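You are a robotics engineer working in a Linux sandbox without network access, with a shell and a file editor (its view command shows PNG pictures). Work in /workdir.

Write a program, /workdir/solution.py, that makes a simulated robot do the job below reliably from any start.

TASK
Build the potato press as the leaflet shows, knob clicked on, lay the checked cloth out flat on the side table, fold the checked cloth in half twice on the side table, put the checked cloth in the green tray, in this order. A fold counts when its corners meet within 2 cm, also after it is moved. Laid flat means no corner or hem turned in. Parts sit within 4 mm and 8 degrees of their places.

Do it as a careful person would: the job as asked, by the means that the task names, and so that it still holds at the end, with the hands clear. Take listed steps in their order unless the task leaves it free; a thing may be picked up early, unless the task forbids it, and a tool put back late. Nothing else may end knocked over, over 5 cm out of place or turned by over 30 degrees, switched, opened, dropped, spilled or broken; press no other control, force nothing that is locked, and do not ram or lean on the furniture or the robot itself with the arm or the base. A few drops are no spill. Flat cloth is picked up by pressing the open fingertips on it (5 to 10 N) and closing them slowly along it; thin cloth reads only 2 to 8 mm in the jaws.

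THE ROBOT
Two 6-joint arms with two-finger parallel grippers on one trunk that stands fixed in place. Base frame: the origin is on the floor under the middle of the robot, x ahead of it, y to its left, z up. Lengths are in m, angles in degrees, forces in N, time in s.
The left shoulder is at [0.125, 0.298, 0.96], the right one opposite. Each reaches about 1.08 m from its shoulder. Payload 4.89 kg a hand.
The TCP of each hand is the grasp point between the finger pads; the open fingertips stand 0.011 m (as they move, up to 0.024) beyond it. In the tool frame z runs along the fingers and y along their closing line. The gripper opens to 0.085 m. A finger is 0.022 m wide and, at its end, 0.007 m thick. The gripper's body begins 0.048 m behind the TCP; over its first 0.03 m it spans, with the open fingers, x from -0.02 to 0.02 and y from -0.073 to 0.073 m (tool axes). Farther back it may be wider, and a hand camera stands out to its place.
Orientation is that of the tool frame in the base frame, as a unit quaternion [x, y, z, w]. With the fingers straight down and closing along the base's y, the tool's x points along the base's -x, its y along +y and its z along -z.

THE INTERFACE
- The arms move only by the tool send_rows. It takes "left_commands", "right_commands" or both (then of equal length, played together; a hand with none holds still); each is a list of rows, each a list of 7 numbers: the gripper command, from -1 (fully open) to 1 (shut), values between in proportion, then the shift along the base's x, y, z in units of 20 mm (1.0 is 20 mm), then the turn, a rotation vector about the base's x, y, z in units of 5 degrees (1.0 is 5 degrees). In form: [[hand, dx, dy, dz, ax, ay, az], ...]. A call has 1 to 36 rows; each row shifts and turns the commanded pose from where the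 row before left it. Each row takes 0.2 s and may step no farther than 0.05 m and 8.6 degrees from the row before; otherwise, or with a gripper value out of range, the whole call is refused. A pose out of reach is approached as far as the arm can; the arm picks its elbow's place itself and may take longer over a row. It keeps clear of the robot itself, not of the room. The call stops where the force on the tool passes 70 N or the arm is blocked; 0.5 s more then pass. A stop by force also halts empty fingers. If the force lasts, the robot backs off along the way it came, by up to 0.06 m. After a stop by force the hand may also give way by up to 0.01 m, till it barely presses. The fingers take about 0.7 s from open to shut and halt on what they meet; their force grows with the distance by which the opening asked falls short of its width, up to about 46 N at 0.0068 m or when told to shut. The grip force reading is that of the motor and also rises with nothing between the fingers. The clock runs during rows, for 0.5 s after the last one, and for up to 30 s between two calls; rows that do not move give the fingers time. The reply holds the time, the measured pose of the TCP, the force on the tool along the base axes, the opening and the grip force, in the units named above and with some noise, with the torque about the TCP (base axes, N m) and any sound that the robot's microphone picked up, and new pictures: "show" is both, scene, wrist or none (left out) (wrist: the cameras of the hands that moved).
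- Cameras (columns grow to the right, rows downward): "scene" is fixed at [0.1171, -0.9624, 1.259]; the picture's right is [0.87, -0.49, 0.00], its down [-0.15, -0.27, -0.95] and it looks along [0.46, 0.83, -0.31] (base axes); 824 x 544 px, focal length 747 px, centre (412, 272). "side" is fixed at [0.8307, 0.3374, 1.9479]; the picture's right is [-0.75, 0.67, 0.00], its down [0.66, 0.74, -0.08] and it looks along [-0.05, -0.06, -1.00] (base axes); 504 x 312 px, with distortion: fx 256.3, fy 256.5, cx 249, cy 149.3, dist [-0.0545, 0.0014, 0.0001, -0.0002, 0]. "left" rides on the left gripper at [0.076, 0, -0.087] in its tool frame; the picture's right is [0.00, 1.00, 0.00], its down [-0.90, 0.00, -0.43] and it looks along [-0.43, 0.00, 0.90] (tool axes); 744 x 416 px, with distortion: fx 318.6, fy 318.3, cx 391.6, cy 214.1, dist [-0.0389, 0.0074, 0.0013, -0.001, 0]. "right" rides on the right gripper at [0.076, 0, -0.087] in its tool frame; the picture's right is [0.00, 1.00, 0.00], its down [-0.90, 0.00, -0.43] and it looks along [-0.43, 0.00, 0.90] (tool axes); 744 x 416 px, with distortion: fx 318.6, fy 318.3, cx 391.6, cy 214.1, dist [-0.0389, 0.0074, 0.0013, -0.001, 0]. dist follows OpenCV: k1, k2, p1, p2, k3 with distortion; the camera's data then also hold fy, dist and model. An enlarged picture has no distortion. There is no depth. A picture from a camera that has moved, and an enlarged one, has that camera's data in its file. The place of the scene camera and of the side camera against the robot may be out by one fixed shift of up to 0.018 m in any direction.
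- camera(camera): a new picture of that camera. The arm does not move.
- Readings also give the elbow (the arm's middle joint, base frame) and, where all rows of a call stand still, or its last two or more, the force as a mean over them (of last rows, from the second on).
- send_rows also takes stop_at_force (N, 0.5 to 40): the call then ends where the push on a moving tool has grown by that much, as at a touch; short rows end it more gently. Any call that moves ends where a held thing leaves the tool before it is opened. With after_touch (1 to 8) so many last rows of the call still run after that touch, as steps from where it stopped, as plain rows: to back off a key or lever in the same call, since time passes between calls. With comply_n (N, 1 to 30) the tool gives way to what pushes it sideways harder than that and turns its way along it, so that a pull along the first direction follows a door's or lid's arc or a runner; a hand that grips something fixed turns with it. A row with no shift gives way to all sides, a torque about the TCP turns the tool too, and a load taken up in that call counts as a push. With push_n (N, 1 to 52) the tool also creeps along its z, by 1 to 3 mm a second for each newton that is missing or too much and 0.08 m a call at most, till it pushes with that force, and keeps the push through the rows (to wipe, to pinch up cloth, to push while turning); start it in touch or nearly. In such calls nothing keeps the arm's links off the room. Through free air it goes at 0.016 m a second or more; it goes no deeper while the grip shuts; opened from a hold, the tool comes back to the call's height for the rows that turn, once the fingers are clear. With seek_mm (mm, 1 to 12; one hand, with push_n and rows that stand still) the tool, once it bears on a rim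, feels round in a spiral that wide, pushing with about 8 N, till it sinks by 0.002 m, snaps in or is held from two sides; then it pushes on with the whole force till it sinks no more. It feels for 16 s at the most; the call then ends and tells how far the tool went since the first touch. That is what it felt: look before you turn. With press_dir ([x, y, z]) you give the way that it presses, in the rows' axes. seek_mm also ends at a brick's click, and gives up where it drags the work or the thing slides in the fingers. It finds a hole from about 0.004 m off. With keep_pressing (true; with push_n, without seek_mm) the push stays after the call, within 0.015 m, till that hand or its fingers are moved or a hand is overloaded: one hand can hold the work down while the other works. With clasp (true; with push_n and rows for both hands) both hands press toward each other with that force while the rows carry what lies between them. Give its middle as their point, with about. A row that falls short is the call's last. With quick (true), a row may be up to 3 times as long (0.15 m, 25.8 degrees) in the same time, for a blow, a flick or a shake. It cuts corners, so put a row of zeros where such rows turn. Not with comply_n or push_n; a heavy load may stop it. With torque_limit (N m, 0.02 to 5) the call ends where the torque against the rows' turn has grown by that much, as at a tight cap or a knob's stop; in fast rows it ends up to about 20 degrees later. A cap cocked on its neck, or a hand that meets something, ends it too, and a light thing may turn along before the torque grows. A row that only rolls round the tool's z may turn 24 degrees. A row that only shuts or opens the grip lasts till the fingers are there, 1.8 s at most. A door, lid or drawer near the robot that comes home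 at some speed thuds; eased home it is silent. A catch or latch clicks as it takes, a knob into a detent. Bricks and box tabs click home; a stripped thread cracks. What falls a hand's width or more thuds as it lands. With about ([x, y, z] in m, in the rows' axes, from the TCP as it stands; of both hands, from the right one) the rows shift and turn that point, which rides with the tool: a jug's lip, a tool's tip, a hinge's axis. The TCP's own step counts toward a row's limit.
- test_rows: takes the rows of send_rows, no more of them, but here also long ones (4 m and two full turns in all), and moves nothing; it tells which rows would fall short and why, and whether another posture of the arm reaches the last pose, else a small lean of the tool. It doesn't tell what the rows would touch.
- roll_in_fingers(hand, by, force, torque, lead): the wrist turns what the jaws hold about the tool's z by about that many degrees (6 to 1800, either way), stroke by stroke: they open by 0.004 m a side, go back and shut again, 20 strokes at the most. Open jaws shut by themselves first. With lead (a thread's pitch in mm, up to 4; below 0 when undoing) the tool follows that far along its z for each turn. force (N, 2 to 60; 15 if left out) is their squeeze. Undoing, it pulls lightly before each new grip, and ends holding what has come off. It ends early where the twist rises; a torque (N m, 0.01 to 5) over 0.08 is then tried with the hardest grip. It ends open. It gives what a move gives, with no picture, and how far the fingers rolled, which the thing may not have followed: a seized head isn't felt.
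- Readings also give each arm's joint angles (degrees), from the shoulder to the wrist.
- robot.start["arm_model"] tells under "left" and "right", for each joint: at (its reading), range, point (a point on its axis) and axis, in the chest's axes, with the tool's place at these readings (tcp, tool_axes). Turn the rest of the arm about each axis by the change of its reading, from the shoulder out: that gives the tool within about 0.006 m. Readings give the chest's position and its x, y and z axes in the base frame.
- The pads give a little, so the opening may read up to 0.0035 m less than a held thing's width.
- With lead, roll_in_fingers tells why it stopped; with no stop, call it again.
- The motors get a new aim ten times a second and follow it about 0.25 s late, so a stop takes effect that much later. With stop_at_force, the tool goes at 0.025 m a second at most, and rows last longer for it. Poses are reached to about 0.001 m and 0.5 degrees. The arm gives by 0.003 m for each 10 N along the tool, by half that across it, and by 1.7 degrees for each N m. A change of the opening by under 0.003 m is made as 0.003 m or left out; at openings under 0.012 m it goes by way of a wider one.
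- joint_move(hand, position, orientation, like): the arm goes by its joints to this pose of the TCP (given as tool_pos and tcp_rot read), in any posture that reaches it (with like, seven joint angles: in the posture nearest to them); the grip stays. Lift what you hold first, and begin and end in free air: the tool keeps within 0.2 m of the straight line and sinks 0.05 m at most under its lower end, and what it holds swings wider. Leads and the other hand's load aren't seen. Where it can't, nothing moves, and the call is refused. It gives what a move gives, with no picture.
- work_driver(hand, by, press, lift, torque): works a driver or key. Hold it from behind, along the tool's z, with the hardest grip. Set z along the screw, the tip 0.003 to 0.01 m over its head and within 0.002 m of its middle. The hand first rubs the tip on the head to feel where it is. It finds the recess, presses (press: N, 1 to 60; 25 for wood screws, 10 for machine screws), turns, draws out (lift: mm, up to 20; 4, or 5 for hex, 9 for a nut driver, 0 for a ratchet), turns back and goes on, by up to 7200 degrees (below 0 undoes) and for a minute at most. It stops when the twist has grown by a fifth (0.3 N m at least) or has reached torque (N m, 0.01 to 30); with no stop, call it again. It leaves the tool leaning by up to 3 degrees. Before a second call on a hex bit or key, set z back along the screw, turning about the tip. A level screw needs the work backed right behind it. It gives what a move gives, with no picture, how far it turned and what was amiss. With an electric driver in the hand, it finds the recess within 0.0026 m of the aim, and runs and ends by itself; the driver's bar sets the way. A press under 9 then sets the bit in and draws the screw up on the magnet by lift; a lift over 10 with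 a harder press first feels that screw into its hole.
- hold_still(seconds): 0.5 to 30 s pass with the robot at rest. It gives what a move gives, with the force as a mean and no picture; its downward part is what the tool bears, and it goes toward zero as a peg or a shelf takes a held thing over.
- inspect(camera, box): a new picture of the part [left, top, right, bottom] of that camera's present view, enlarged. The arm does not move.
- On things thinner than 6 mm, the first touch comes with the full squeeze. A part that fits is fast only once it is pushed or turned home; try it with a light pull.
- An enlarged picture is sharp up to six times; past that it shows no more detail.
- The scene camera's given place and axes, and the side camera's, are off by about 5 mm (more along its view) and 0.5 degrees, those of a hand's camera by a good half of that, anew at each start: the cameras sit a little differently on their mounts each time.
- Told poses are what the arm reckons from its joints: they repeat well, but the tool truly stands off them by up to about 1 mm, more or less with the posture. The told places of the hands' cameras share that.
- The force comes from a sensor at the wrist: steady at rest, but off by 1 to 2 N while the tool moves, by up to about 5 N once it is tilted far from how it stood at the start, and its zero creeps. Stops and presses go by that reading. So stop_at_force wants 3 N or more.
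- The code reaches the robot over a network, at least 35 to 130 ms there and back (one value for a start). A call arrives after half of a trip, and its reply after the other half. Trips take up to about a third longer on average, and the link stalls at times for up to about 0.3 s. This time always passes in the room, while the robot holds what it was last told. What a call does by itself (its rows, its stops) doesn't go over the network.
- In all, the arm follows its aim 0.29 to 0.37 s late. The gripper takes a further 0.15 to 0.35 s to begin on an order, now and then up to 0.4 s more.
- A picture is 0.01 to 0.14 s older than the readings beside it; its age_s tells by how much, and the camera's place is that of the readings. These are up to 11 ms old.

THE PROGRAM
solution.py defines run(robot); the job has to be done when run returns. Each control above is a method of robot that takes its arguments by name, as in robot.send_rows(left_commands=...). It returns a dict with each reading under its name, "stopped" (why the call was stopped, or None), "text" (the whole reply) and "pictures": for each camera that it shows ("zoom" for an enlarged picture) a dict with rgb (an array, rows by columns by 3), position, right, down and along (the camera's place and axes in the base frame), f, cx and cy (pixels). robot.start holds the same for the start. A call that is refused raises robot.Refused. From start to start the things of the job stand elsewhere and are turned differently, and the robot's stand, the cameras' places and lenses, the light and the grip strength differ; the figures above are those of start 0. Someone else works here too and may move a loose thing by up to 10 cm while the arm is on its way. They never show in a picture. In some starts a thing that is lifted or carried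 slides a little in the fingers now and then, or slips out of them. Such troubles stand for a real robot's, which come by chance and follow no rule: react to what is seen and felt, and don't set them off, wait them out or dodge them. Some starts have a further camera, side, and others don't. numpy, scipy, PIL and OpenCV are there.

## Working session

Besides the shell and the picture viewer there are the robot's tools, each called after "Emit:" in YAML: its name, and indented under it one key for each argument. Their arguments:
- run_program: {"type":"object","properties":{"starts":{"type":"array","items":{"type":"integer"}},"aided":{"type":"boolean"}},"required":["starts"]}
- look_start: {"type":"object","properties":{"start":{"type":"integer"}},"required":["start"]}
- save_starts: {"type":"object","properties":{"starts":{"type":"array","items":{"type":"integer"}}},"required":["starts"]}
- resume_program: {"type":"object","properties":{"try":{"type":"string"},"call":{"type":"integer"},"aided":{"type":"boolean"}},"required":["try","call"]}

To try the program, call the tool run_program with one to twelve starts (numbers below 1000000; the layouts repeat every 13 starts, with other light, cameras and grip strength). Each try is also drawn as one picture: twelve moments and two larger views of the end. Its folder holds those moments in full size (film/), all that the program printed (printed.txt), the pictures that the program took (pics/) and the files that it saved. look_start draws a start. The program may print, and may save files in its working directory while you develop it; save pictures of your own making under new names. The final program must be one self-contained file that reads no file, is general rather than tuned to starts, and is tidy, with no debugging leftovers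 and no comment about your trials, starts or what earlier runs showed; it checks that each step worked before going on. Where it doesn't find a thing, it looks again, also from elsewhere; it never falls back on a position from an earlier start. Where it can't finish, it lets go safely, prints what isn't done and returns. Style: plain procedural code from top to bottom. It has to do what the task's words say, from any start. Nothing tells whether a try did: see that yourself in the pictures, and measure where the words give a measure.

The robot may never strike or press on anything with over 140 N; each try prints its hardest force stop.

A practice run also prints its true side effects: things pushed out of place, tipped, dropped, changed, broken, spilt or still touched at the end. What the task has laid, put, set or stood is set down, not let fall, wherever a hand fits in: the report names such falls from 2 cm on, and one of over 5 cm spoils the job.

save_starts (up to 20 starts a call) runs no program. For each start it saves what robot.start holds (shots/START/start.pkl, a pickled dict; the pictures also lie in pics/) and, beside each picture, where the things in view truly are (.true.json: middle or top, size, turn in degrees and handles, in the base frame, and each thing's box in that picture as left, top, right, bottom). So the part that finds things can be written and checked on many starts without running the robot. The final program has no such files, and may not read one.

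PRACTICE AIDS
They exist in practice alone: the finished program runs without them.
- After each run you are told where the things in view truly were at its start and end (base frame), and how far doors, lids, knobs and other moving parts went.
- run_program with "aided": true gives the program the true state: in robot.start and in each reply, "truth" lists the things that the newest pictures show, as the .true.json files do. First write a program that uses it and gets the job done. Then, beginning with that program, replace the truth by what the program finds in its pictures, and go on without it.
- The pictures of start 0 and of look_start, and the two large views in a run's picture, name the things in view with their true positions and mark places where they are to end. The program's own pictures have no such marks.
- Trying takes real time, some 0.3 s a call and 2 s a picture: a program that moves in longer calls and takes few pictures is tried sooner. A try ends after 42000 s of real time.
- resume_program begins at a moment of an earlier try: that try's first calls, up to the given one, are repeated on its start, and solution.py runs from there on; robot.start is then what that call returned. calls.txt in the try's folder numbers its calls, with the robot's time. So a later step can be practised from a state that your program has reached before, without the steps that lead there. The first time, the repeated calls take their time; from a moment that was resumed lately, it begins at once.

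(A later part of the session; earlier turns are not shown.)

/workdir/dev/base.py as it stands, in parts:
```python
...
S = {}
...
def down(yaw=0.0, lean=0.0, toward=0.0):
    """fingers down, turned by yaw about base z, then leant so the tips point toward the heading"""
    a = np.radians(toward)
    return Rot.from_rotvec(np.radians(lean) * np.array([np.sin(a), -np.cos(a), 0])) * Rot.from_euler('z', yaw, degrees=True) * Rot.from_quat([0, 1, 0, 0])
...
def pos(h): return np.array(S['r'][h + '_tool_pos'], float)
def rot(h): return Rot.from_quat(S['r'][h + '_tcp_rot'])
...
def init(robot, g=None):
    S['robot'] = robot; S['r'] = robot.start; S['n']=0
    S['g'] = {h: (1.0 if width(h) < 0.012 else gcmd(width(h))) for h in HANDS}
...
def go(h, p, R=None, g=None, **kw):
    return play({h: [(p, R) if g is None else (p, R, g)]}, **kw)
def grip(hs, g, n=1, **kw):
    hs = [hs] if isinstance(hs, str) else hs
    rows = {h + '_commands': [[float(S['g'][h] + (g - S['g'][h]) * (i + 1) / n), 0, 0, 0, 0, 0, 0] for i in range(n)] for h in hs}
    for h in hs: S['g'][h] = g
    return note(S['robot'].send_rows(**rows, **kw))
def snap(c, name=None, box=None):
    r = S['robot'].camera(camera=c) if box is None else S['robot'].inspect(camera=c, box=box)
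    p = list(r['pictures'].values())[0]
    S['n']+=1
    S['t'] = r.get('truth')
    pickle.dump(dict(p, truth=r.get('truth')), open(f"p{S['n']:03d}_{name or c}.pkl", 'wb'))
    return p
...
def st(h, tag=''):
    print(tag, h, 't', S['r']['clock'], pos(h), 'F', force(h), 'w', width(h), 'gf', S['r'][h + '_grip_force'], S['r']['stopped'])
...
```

View /workdir/m.png

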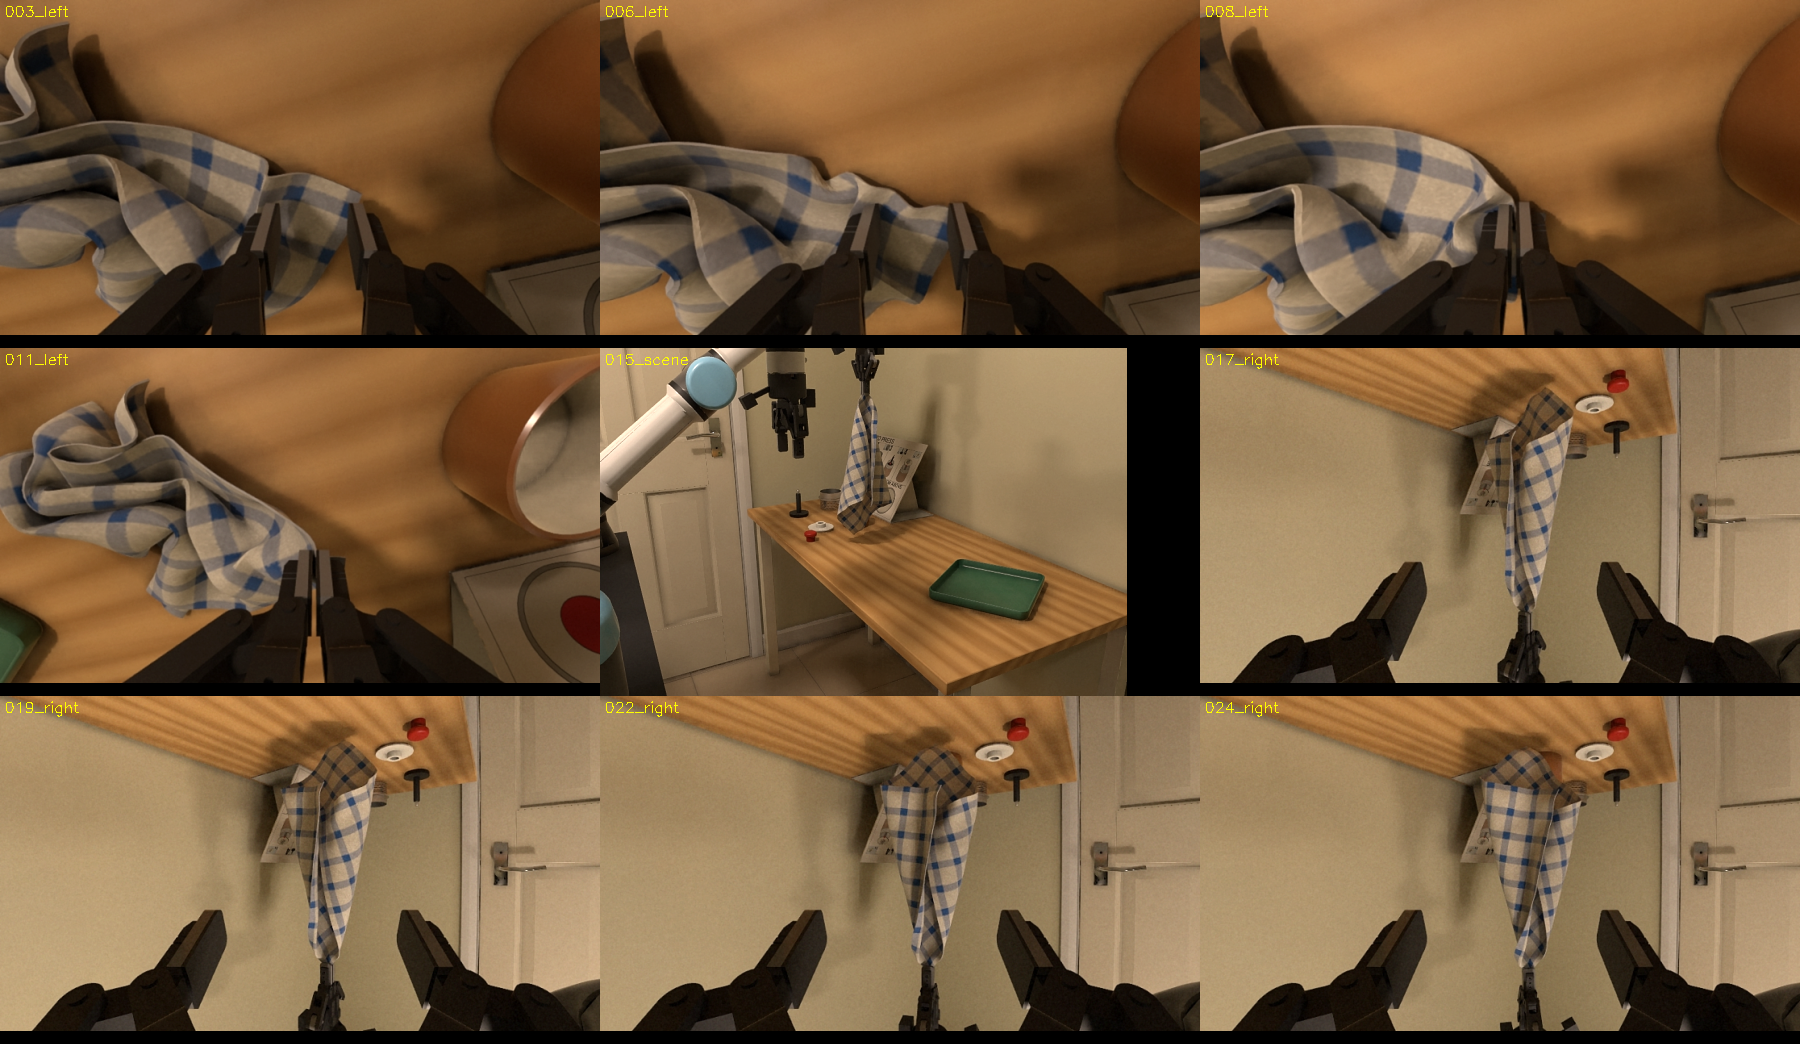

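```bash
cd /workdir; ls -l --time-style=full-iso runs/002_start0/*.pkl runs/002_start0/film.png runs/002_start0/solution.py runs/003_start0/*.pkl runs/003_start0/film.png runs/003_start0/solution.py | awk '{print $7,$9}'; cat runs/003_start0/calls.txt; head -40 runs/003_start0/printed.txt | cut -c1-250; ps aux | head -20
```

```text
00:00:00.000000000 runs/002_start0/film.png
04:13:54.790133767 runs/002_start0/p001_left.pkl
04:13:55.912785862 runs/002_start0/p002_left.pkl
04:14:02.042133441 runs/002_start0/p003_left.pkl
04:14:06.084304678 runs/002_start0/p004_beaker.pkl
04:14:07.062319941 runs/002_start0/p005_beakerz.pkl
04:14:12.188782144 runs/002_start0/p006_sieve.pkl
04:14:13.273413961 runs/002_start0/p007_sievez.pkl
04:14:18.124742353 runs/002_start0/p008_plunger.pkl
04:14:19.177739307 runs/002_start0/p009_plungerz.pkl
04:14:24.954210632 runs/002_start0/p010_lid.pkl
04:14:25.915301910 runs/002_start0/p011_lidz.pkl
04:14:29.691224684 runs/002_start0/p012_knob.pkl
04:14:30.579060819 runs/002_start0/p013_knobz.pkl
04:14:40.089393938 runs/002_start0/p014_right.pkl
04:14:41.033806286 runs/002_start0/p015_right.pkl
04:14:41.881415408 runs/002_start0/p016_side.pkl
04:13:46.960582107 runs/002_start0/solution.py
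00:00:00.000000000 runs/003_start0/film.png
07:27:46.531329990 runs/003_start0/p001_left.pkl
07:28:06.203812450 runs/003_start0/p002_left.pkl
07:28:47.264522671 runs/003_start0/p003_left.pkl
07:29:10.996461580 runs/003_start0/p004_left.pkl
07:30:15.396418817 runs/003_start0/p005_scene.pkl
07:30:48.530368376 runs/003_start0/p006_right.pkl
07:31:03.835665531 runs/003_start0/p007_right.pkl
07:31:20.499866843 runs/003_start0/p008_right.pkl
07:31:37.609497966 runs/003_start0/p009_right.pkl
07:27:26.289207155 runs/003_start0/solution.py
1 3.3 s send_rows
2 4.7 s send_rows
3 4.8 s camera
4 6.8 s send_rows
5 7.0 s camera
6 10.4 s send_rows
7 10.5 s camera
8 12.3 s send_rows
9 12.4 s camera
10 16.2 s send_rows
11 17.8 s hold_still
12 18.0 s camera
13 21.1 s send_rows
14 21.3 s camera
15 22.6 s send_rows
16 22.8 s camera
17 24.2 s send_rows
18 24.4 s camera
19 25.8 s send_rows
20 25.9 s camera
-14.85861444792468
 left t 4.7 [0.8897 0.2835 0.7856] F [-0.2 -0.3 -0.1] w 0.0357 gf 0.0 None
stopped stopped in row 7 (left hand): the force on the tool changed by as much as was asked; the commanded pose now lies on the row's line, as far along as the tool got
touch left t 6.8 [0.8902 0.2835 0.7661] F [-0.7 -0.6 -0.1] w 0.0357 gf 0.1 stopped in row 7 (left hand): the force on the tool changed by as much as was asked; the commanded pose now lies on the row's line, as far along as the tool got
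shut left t 10.4 [0.8901 0.2832 0.7648] F [-2.4  0.8  7.9] w 0.0017 gf 45.9 None
clock: 10.4
left_tool_pos: [0.8901, 0.2832, 0.7648]
left_tcp_rot: [0.129, 0.992, 0.0, 0.002]
left_force: [-2.4, 0.8, 7.9]
left_mean force: [-0.88, -0.43, 6.19]
left_torque: [-0.07, -0.01, 0.0]
left_grip_width: 0.0017
left_grip_force: 45.9
left_joint angles: [0.2, 61.1, 0.0, 52.9, 114.1, 90.0, -14.7]
left_elbow: [0.432, 0.412, 1.166]
right_tool_pos: [0.473, -0.0314, 1.1003]
right_tcp_rot: [0.001, 1.0, 0.0, 0.0]
right_force: [0.0, 0.1, 0.0]
right_mean force: [-0.18, 0.03, -0.11]
right_torque: [0.0, -0.01, 0.01]
right_grip_width: 0.0853
right_grip_force: 0.1
right_joint angles: [29.6, 8.3, 0.0, 87.3, 95.6, 90.0, 29.7]
right_elbow: [0.1098, -0.3839, 1.381]
left joints allow a turn about the tool's z of: [160.0, -190.0]
chest position: [-0.0003, -0.0003, 0.9602]
chest axes: [[1.0, 0.0, 0.0003], [0.0, 1.0, 0.0001], [-0.0003, -0.0001, 1.0]]
 {'centre': [0.859, 0.168, 0.759], 'top_z': 0.803, 'own_corners': [[0.772, 0.204, 0.749], [0.833, 0.105, 0.741], [0.955, 0.112, 0.741], [0.894, 0.3, 0.741]], 'lies_open': 0.28}
real 79.93242406845093
 left t 12.3 [0.8887 0.2835 0.8459] F [ 0.3  0.2 -1. ] w 0.0017 gf 46.0 None
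 {'centre': [0.859, 0.168, 0.765], 'top_z': 0.835, 'own_corners': [[0.771, 0.204, 0.749], [0.833, 0.105, 0.741], [0.958, 0.115, 0.741], [0.892, 0.3, 0.818]], 'lies_open': 0.27}
ODD ['left hand out of reach, approached as far as the arm can: row 13 (row 13: joint 3 at its end (1 is at the shoulder); short by 0.011 m and 0.0 degrees)']
 left t 16.2 [0.8074 0.2529 1.2112] F [ 0.   0.1 -0.3] w 0.0017 gf 45.4 None
 {'centre': [0.804, 0.254, 0.968], 'top_z': 1.199, 'own_corners': [[0.82, 0.236, 0.915], [0.792, 0.298, 0.759], [0.789, 0.188, 0.878], [0.805, 0.265, 1.174]], 'lies_open': 0.15}
real 168.0648274421692
 {'centre': [0.805, 0.253, 0.968], 'top_z': 1.199, 'own_corners': [[0.822, 0.23, 0.915], [0.793, 0.3, 0.759], [0.784, 0.186, 0.879], [0.806, 0.265, 1.174]], 'lies_open': 0.15}
ODD ['left hand out of reach, approached as far as the arm can: row 2 (row 2: joint 3 at its end (1 is at the shoulder); short by 0.008 m and 7.0 degrees)']
 {'centre': [0.802, 0.254, 0.973], 'top_z': 1.205, 'own_corners': [[0.814, 0.228, 0.92], [0.8, 0.303, 0.764], [0.77, 0.189, 0.885], [0.804, 0.266, 1.179]], 'lies_open': 0.15}
ODD ['left hand out of reach, approached as far as the arm can: row 3 (row 3: joint 3 at its end (1 is at the shoulder); short by 0.005 m and 7.0 degrees)']
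 {'centre': [0.799, 0.254, 0.978], 'top_z': 1.21, 'own_corners': [[0.804, 0.227, 0.925], [0.816, 0.301, 0.769], [0.745, 0.199, 0.892], [0.805, 0.265, 1.184]], 'lies_open': 0.15}
USER       PID %CPU %MEM    VSZ   RSS TTY      STAT START   TIME COMMAND
root         1  0.2  0.3  64984 12664 ?        S<Ll 03:32   0:31 /process_api --firecracker-init --addr 0.0.0.0:2024 --max-ws-buffer-size 32768 --block-local-connections --log-vsock-port 5002 --control-vsock-port 5001 --listen-vsock-port 2024 --tcp-readiness-only --auth-required
root         2  0.0  0.0      0     0 ?        S    03:32   0:00 [kthreadd]
root         3  0.0  0.0      0     0 ?        S    03:32   0:00 [pool_workqueue_release]
root         4  0.0  0.0      0     0 ?        I<   03:32   0:00 [kworker/R-rcu_gp]
root         5  0.0  0.0      0     0 ?        I<   03:32   0:00 [kworker/R-sync_wq]
root         6  0.0  0.0      0     0 ?        I<   03:32   0:00 [kworker/R-kvfree_rcu_reclaim]
root         7  0.0  0.0      0     0 ?        I<   03:32   0:00 [kworker/R-slub_flushwq]
root         8  0.0  0.0      0     0 ?        I<   03:32   0:00 [kworker/R-netns]
root        10  0.0  0.0      0     0 ?        I<   03:32   0:00 [kworker/0:0H-kblockd]
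root        13  0.0  0.0      0     0 ?        I<   03:32   0:00 [kworker/R-mm_percpu_wq]
root        14  0.0  0.0      0     0 ?        S    03:32   0:00 [ksoftirqd/0]
root        15  0.0  0.0      0     0 ?        I    03:32   0:00 [rcu_preempt]
root        16  0.0  0.0      0     0 ?        S    03:32   0:00 [rcu_exp_par_gp_kthread_worker/0]
root        17  0.0  0.0      0     0 ?        S    03:32   0:00 [rcu_exp_gp_kthread_worker]
root        18  0.0  0.0      0     0 ?        S    03:32   0:00 [migration/0]
root        19  0.0  0.0      0     0 ?        I<   03:32   0:00 [kworker/R-vmap_drain]
root        20  0.0  0.0      0     0 ?        I<   03:32   0:00 [kworker/R-vmap_drain_helpers]
root        21  0.0  0.0      0     0 ?        S    03:32   0:00 [cpuhp/0]
root        22  0.0  0.0      0     0 ?        S    03:32   0:00 [cpuhp/1]
```

View /workdir/runs/003_start0/film.png

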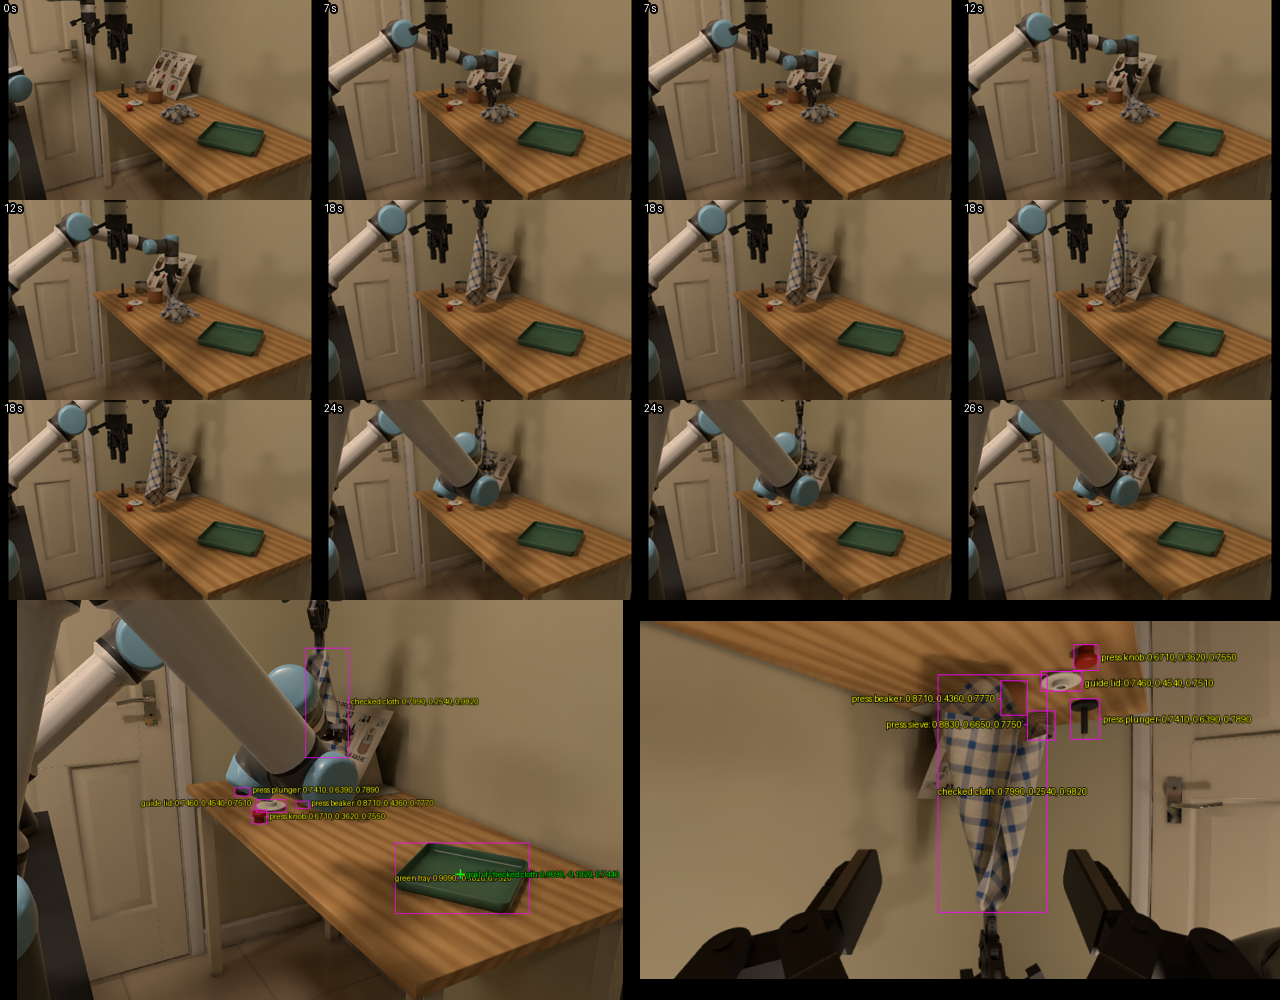

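```bash
cd /workdir && cat > dev/e3.py <<'EOF'
def proj(p, X):
    d = np.array(X) - p['position']
    return np.array([d @ p['right'], d @ p['down']]) / (d @ p['along']) * p['f'] + [p['cx'], p['cy']]
def cam_now(h):
    p0 = S['robot'].start['pictures'][h]; R0 = Rot.from_quat(S['robot'].start[h + '_tcp_rot']); t0 = np.array(S['robot'].start[h + '_tool_pos'])
    D = rot(h) * R0.inv()
    return dict(p0, position=pos(h) + D.apply(p0['position'] - t0), right=D.apply(p0['right']), down=D.apply(p0['down']), along=D.apply(p0['along']))
def zoom(h, X, r, name):
    c = cam_now(h); u = proj(c, X); s = r * c['f'] / ((np.array(X) - c['position']) @ c['along'])
    return snap(h, name, box=[int(max(0, u[0] - s)), int(max(0, u[1] - s)), int(min(744, u[0] + s)), int(min(416, u[1] + s))])
def run(robot):
    init(robot)
    print('start real', time.strftime('%X'))
    T = {t['name']: t for t in robot.start['truth']}
    go('left', [0.73, 0.52, 1.15], down(0))
    snap('left', 'over')
    b = np.array(T['press beaker']['centre'])
    go('left', [0.75, 0.52, 1.05], down(80)); snap('left', 'cal')
    go('left', [0.75, 0.52, 1.05], down(-80)); snap('left', 'cal')
    m = np.array(T['checked cloth']['centre'])
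    go('left', [m[0]-0.03, m[1], 1.0], down(0, -5))
    zoom('left', m, 0.13, 'cloth')
    go('left', [m[0]-0.03, m[1]+0.05, 1.0], down(0, -5))
    zoom('left', m, 0.13, 'cloth')
    if abs(b[0]-0.871)<0.001:
        go('left', [0.6, 0.52, 0.95], down(0, 0))
        go('left', [0.55, 0.52, 0.83], down(0, 50))
        snap('left', 'low')
        for n in ('press beaker','press sieve','press plunger','guide lid','press knob'):
            zoom('left', T[n]['centre'], 0.06, 'low')
    grip('left', 1.0); st('left')
    print('end real', time.strftime('%X'))
EOF
cat dev/base.py dev/e3.py > solution.py
```

```text
(no output)
```

Emit:
run_program:
  starts: [0,1,3,4,7,12]
  aided: true

```text
start 0: the program ran to its end; ended at 24 s after 19 calls; force stops 0; side effects: none; picture: runs/004_start0/film.png
truly, at the start (base frame, m): press beaker middle [0.871, 0.436, 0.777], turned 27.0 degrees; press sieve middle [0.883, 0.665, 0.775], turned -50.0 degrees; press plunger middle [0.741, 0.639, 0.789], turned 76.0 degrees; guide lid middle [0.746, 0.454, 0.751], turned -90.0 degrees; press knob middle [0.671, 0.362, 0.755], turned -75.0 degrees; checked cloth middle [0.858, 0.165, 0.759], its own corners [[0.773, 0.204, 0.749], [0.833, 0.106, 0.741], [0.955, 0.112, 0.741], [0.897, 0.312, 0.741]], 28% lying open; side table top [0.895, 0.2, 0.74], turned -90.0 degrees; cloth tray top [0.909, -0.182, 0.744], turned -58.0 degrees
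truly, at the end (base frame, m): press beaker middle [0.871, 0.436, 0.777], turned 27.0 degrees; press sieve middle [0.883, 0.665, 0.775], turned -50.0 degrees; press plunger middle [0.741, 0.639, 0.789], turned 76.0 degrees; guide lid middle [0.746, 0.454, 0.751], turned -90.0 degrees; press knob middle [0.671, 0.362, 0.755], turned -75.0 degrees; checked cloth middle [0.858, 0.165, 0.759], its own corners [[0.773, 0.204, 0.749], [0.833, 0.106, 0.741], [0.955, 0.112, 0.741], [0.897, 0.312, 0.741]], 28% lying open; side table top [0.895, 0.2, 0.74], turned -90.0 degrees; cloth tray top [0.909, -0.182, 0.744], turned -58.0 degrees
start real 07:36:27
 left t 23.6 [0.5497 0.5193 0.8298] F [-0.6 -0.1 -0.6] w 0.0 gf 24.4 None
end real 07:38:18

start 1: the program ran to its end; ended at 17 s after 11 calls; force stops 0; side effects: none; picture: runs/004_start1/film.png
truly, at the start (base frame, m): press beaker middle [0.867, 0.509, 0.777], turned 35.0 degrees; press sieve middle [0.884, 0.685, 0.775], turned -173.0 degrees; press plunger middle [0.764, 0.662, 0.789], turned 48.0 degrees; guide lid middle [0.738, 0.516, 0.751], turned -85.0 degrees; press knob middle [0.851, 0.386, 0.755], turned 57.0 degrees; checked cloth middle [0.905, 0.208, 0.76], its own corners [[0.807, 0.223, 0.75], [0.872, 0.165, 0.741], [0.994, 0.139, 0.741], [0.984, 0.364, 0.747]], 32% lying open; cloth tray top [0.868, -0.178, 0.744], turned -65.0 degrees; green tray middle [0.868, -0.178, 0.752], turned -65.0 degrees
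truly, at the end (base frame, m): press beaker middle [0.867, 0.509, 0.777], turned 35.0 degrees; press sieve middle [0.884, 0.685, 0.775], turned -173.0 degrees; press plunger middle [0.764, 0.662, 0.789], turned 48.0 degrees; guide lid middle [0.738, 0.516, 0.751], turned -85.0 degrees; press knob middle [0.851, 0.386, 0.755], turned 57.0 degrees; checked cloth middle [0.905, 0.208, 0.76], its own corners [[0.807, 0.223, 0.75], [0.872, 0.165, 0.741], [0.994, 0.139, 0.741], [0.984, 0.364, 0.747]], 32% lying open; cloth tray top [0.868, -0.178, 0.744], turned -65.0 degrees; potato press leaflet middle [1.073, 0.608, 0.873], turned -88.0 degrees; green tray middle [0.868, -0.178, 0.752], turned -65.0 degrees
start real 07:36:27
 left t 17.1 [0.8745 0.2579 0.9994] F [-0.2 -0.3  0.3] w 0.0 gf 36.2 None
end real 07:37:42

start 3: the program ran to its end; ended at 18 s after 11 calls; force stops 0; side effects: none; picture: runs/004_start3/film.png
truly, at the start (base frame, m): press beaker middle [0.817, 0.53, 0.777], turned 169.0 degrees; press sieve middle [0.876, 0.699, 0.775], turned 37.0 degrees; press plunger middle [0.726, 0.694, 0.789], turned 96.0 degrees; guide lid middle [0.646, 0.539, 0.751], turned -51.0 degrees; press knob middle [0.812, 0.414, 0.755], turned -63.0 degrees; checked cloth middle [0.887, 0.206, 0.762], its own corners [[0.796, 0.22, 0.749], [0.854, 0.148, 0.741], [0.96, 0.128, 0.741], [0.965, 0.355, 0.762]], 29% lying open; cloth tray top [0.848, -0.153, 0.744], turned -117.0 degrees; green tray middle [0.848, -0.153, 0.752], turned -117.0 degrees
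truly, at the end (base frame, m): press beaker middle [0.817, 0.53, 0.777], turned 169.0 degrees; press sieve middle [0.876, 0.699, 0.775], turned 37.0 degrees; press plunger middle [0.726, 0.694, 0.789], turned 96.0 degrees; guide lid middle [0.646, 0.539, 0.751], turned -51.0 degrees; press knob middle [0.812, 0.414, 0.755], turned -63.0 degrees; checked cloth middle [0.887, 0.206, 0.762], its own corners [[0.796, 0.22, 0.749], [0.854, 0.148, 0.741], [0.96, 0.128, 0.741], [0.965, 0.355, 0.762]], 29% lying open; side table top [0.895, 0.2, 0.74], turned -90.0 degrees; cloth tray top [0.848, -0.153, 0.744], turned -117.0 degrees; potato press leaflet middle [1.077, 0.595, 0.873], turned -92.0 degrees; green tray middle [0.848, -0.153, 0.752], turned -117.0 degrees
start real 07:36:27
 left t 17.9 [0.8575 0.2564 1.0008] F [ 0.4 -0.3  0.3] w 0.0 gf 32.1 None
end real 07:37:51

start 4: the program ran to its end; ended at 18 s after 11 calls; force stops 0; side effects: none; picture: runs/004_start4/film.png
truly, at the start (base frame, m): press beaker middle [0.765, 0.409, 0.777], turned 36.0 degrees; press sieve middle [0.895, 0.638, 0.775], turned -49.0 degrees; press plunger middle [0.773, 0.607, 0.789], turned 89.0 degrees; guide lid middle [0.663, 0.624, 0.751], turned -162.0 degrees; press knob middle [0.652, 0.451, 0.755], turned 24.0 degrees; checked cloth middle [0.819, 0.182, 0.76], its own corners [[0.744, 0.226, 0.741], [0.78, 0.135, 0.741], [0.916, 0.113, 0.741], [0.9, 0.333, 0.741]], 31% lying open; side table top [0.895, 0.2, 0.74], turned -90.0 degrees; cloth tray top [0.889, -0.061, 0.744], turned -97.0 degrees; door lever middle [0.489, 0.972, 1.021], turned to -0.0 degrees (shut 0.0, open 40.0); green tray middle [0.889, -0.061, 0.752], turned -97.0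 degrees
truly, at the end (base frame, m): press beaker middle [0.765, 0.409, 0.777], turned 36.0 degrees; press sieve middle [0.895, 0.638, 0.775], turned -49.0 degrees; press plunger middle [0.773, 0.607, 0.789], turned 89.0 degrees; guide lid middle [0.663, 0.624, 0.751], turned -162.0 degrees; press knob middle [0.652, 0.451, 0.755], turned 24.0 degrees; checked cloth middle [0.819, 0.182, 0.76], its own corners [[0.744, 0.226, 0.741], [0.78, 0.135, 0.741], [0.916, 0.113, 0.741], [0.9, 0.333, 0.741]], 31% lying open; side table top [0.895, 0.2, 0.74], turned -90.0 degrees; cloth tray top [0.889, -0.061, 0.744], turned -97.0 degrees; green tray middle [0.889, -0.061, 0.752], turned -97.0 degrees
truly, parts that move: door lever turns from 0 (shut) to 40 (open) degrees: -0 at the start, -0 to -0 on the way, -0 at the end
start real 07:36:27
 left t 17.6 [0.7889 0.2328 1.0004] F [ 0.2 -0.2  0.5] w 0.0 gf 33.3 None
end real 07:37:52

start 7: the program ran to its end; ended at 17 s after 11 calls; force stops 0; side effects: none; picture: runs/004_start7/film.png
truly, at the start (base frame, m): press beaker middle [0.867, 0.447, 0.777], turned -80.0 degrees; press sieve middle [0.904, 0.587, 0.775], turned -84.0 degrees; press plunger middle [0.79, 0.657, 0.789], turned -11.0 degrees; guide lid middle [0.74, 0.393, 0.751], turned 11.0 degrees; press knob middle [0.657, 0.511, 0.755], turned 64.0 degrees; checked cloth middle [0.847, 0.15, 0.765], its own corners [[0.778, 0.184, 0.741], [0.834, 0.091, 0.741], [0.926, 0.085, 0.741], [0.846, 0.266, 0.764]], 18% lying open; cloth tray top [0.826, -0.07, 0.744], turned -104.0 degrees; green tray middle [0.826, -0.07, 0.752], turned -104.0 degrees
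truly, at the end (base frame, m): press beaker middle [0.867, 0.447, 0.777], turned -80.0 degrees; press sieve middle [0.904, 0.587, 0.775], turned -84.0 degrees; press plunger middle [0.79, 0.657, 0.789], turned -11.0 degrees; guide lid middle [0.74, 0.393, 0.751], turned 11.0 degrees; press knob middle [0.657, 0.511, 0.755], turned 64.0 degrees; checked cloth middle [0.847, 0.15, 0.765], its own corners [[0.778, 0.184, 0.741], [0.834, 0.091, 0.741], [0.926, 0.085, 0.741], [0.846, 0.266, 0.764]], 18% lying open; cloth tray top [0.826, -0.07, 0.744], turned -104.0 degrees; green tray middle [0.826, -0.07, 0.752], turned -104.0 degrees
start real 07:36:27
 left t 16.6 [0.8175 0.2012 1.0003] F [ 0.  -0.4 -0.4] w 0.0 gf 40.4 None
end real 07:37:44

start 12: the program ran to its end; ended at 16 s after 11 calls; force stops 0; side effects: none; picture: runs/004_start12/film.png
truly, at the start (base frame, m): press beaker middle [0.874, 0.477, 0.777], turned -55.0 degrees; press sieve middle [0.862, 0.625, 0.775], turned -125.0 degrees; press plunger middle [0.718, 0.646, 0.789], turned -44.0 degrees; guide lid middle [0.717, 0.504, 0.751], turned -90.0 degrees; press knob middle [0.673, 0.352, 0.755], turned 111.0 degrees; checked cloth middle [0.818, 0.135, 0.766], its own corners [[0.751, 0.177, 0.748], [0.785, 0.082, 0.741], [0.913, 0.059, 0.744], [0.792, 0.207, 0.78]], 19% lying open; side table top [0.895, 0.2, 0.74], turned -90.0 degrees; cloth tray top [0.925, -0.111, 0.744], turned -69.0 degrees
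truly, at the end (base frame, m): press beaker middle [0.874, 0.477, 0.777], turned -55.0 degrees; press sieve middle [0.862, 0.625, 0.775], turned -125.0 degrees; press plunger middle [0.718, 0.646, 0.789], turned -44.0 degrees; guide lid middle [0.717, 0.504, 0.751], turned -90.0 degrees; press knob middle [0.673, 0.352, 0.755], turned 111.0 degrees; checked cloth middle [0.818, 0.135, 0.766], its own corners [[0.751, 0.177, 0.748], [0.785, 0.082, 0.741], [0.913, 0.059, 0.744], [0.792, 0.207, 0.78]], 19% lying open; side table top [0.895, 0.2, 0.74], turned -90.0 degrees; cloth tray top [0.925, -0.111, 0.744], turned -69.0 degrees; green tray middle [0.925, -0.111, 0.752], turned -69.0 degrees
start real 07:36:26
 left t 16.2 [0.7874 0.1859 0.9998] F [-0.4 -0.7 -0.1] w 0.0 gf 30.5 None
end real 07:37:41
```

```bash
cd /workdir; ls runs; grep real runs/00[4-9]*/printed.txt
```

```text
002_start0
003_start0
004_start0
004_start1
004_start12
004_start3
004_start4
004_start7
runs/004_start0/printed.txt:start real 07:36:27
runs/004_start0/printed.txt:end real 07:38:18
runs/004_start1/printed.txt:start real 07:36:27
runs/004_start1/printed.txt:end real 07:37:42
runs/004_start12/printed.txt:start real 07:36:26
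runs/004_start12/printed.txt:end real 07:37:41
runs/004_start3/printed.txt:start real 07:36:27
runs/004_start3/printed.txt:end real 07:37:51
runs/004_start4/printed.txt:start real 07:36:27
runs/004_start4/printed.txt:end real 07:37:52
runs/004_start7/printed.txt:start real 07:36:27
runs/004_start7/printed.txt:end real 07:37:44
```

```bash
cd /workdir; cat > dev/vis.py <<'EOF'
import numpy as np, cv2, pickle, glob
def load(run, pat):
    return [pickle.load(open(f,'rb')) for f in sorted(glob.glob(f'/workdir/runs/{run}/p[0-9]*_{pat}.pkl'))]
def proj(p, X):
    d = np.asarray(X,float) - p['position']
    z = d @ p['along']; x = d @ p['right'] / z; y = d @ p['down'] / z
    if 'dist' in p:
        k1,k2,p1,p2,_ = p['dist']; r2=x*x+y*y; s=1+k1*r2+k2*r2*r2
        x,y = x*s+2*p1*x*y+p2*(r2+2*x*x), y*s+p1*(r2+2*y*y)+2*p2*x*y
    return np.stack([x*p['f']+p['cx'], y*p.get('fy',p['f'])+p['cy']],-1)
def tr(p,name):
    for t in p['truth'] or []:
        if t['name']==name: return t
def bgr(p): return np.ascontiguousarray(p['rgb'][:,:,::-1])
def tile(ims, cols, f='/workdir/m.png'):
    H=max(i.shape[0] for i in ims); W=max(i.shape[1] for i in ims)
    ims=[cv2.copyMakeBorder(i if i.ndim==3 else cv2.cvtColor(i,cv2.COLOR_GRAY2BGR),0,H-i.shape[0],0,W-i.shape[1],0) for i in ims]
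    while len(ims)%cols: ims.append(np.zeros_like(ims[0]))
    cv2.imwrite(f,np.vstack([np.hstack(ims[i:i+cols]) for i in range(0,len(ims),cols)]))
EOF
python3 - <<'EOF'
exec(open('/workdir/dev/vis.py').read())
ims=[]
for s in (0,1,3,4,7,12):
    p=load(f'004_start{s}','cloth')[0]; im=cv2.convertScaleAbs(bgr(p),alpha=1.3)
    for k,c in enumerate(tr(p,'checked cloth')['own_corners']):
        u=proj(p,c).astype(int); cv2.circle(im,tuple(u),6,(0,0,255),1); cv2.putText(im,str(k),tuple(u+6),0,0.5,(0,0,255),1)
    ims.append(im[:,100:650])
tile(ims,3)
ims=[cv2.convertScaleAbs(bgr(p),alpha=1.5)[:,100:650] for p in load('004_start0','low')]
tile(ims,3,'/workdir/m2.png')
EOF
```

```text
(no output)
```

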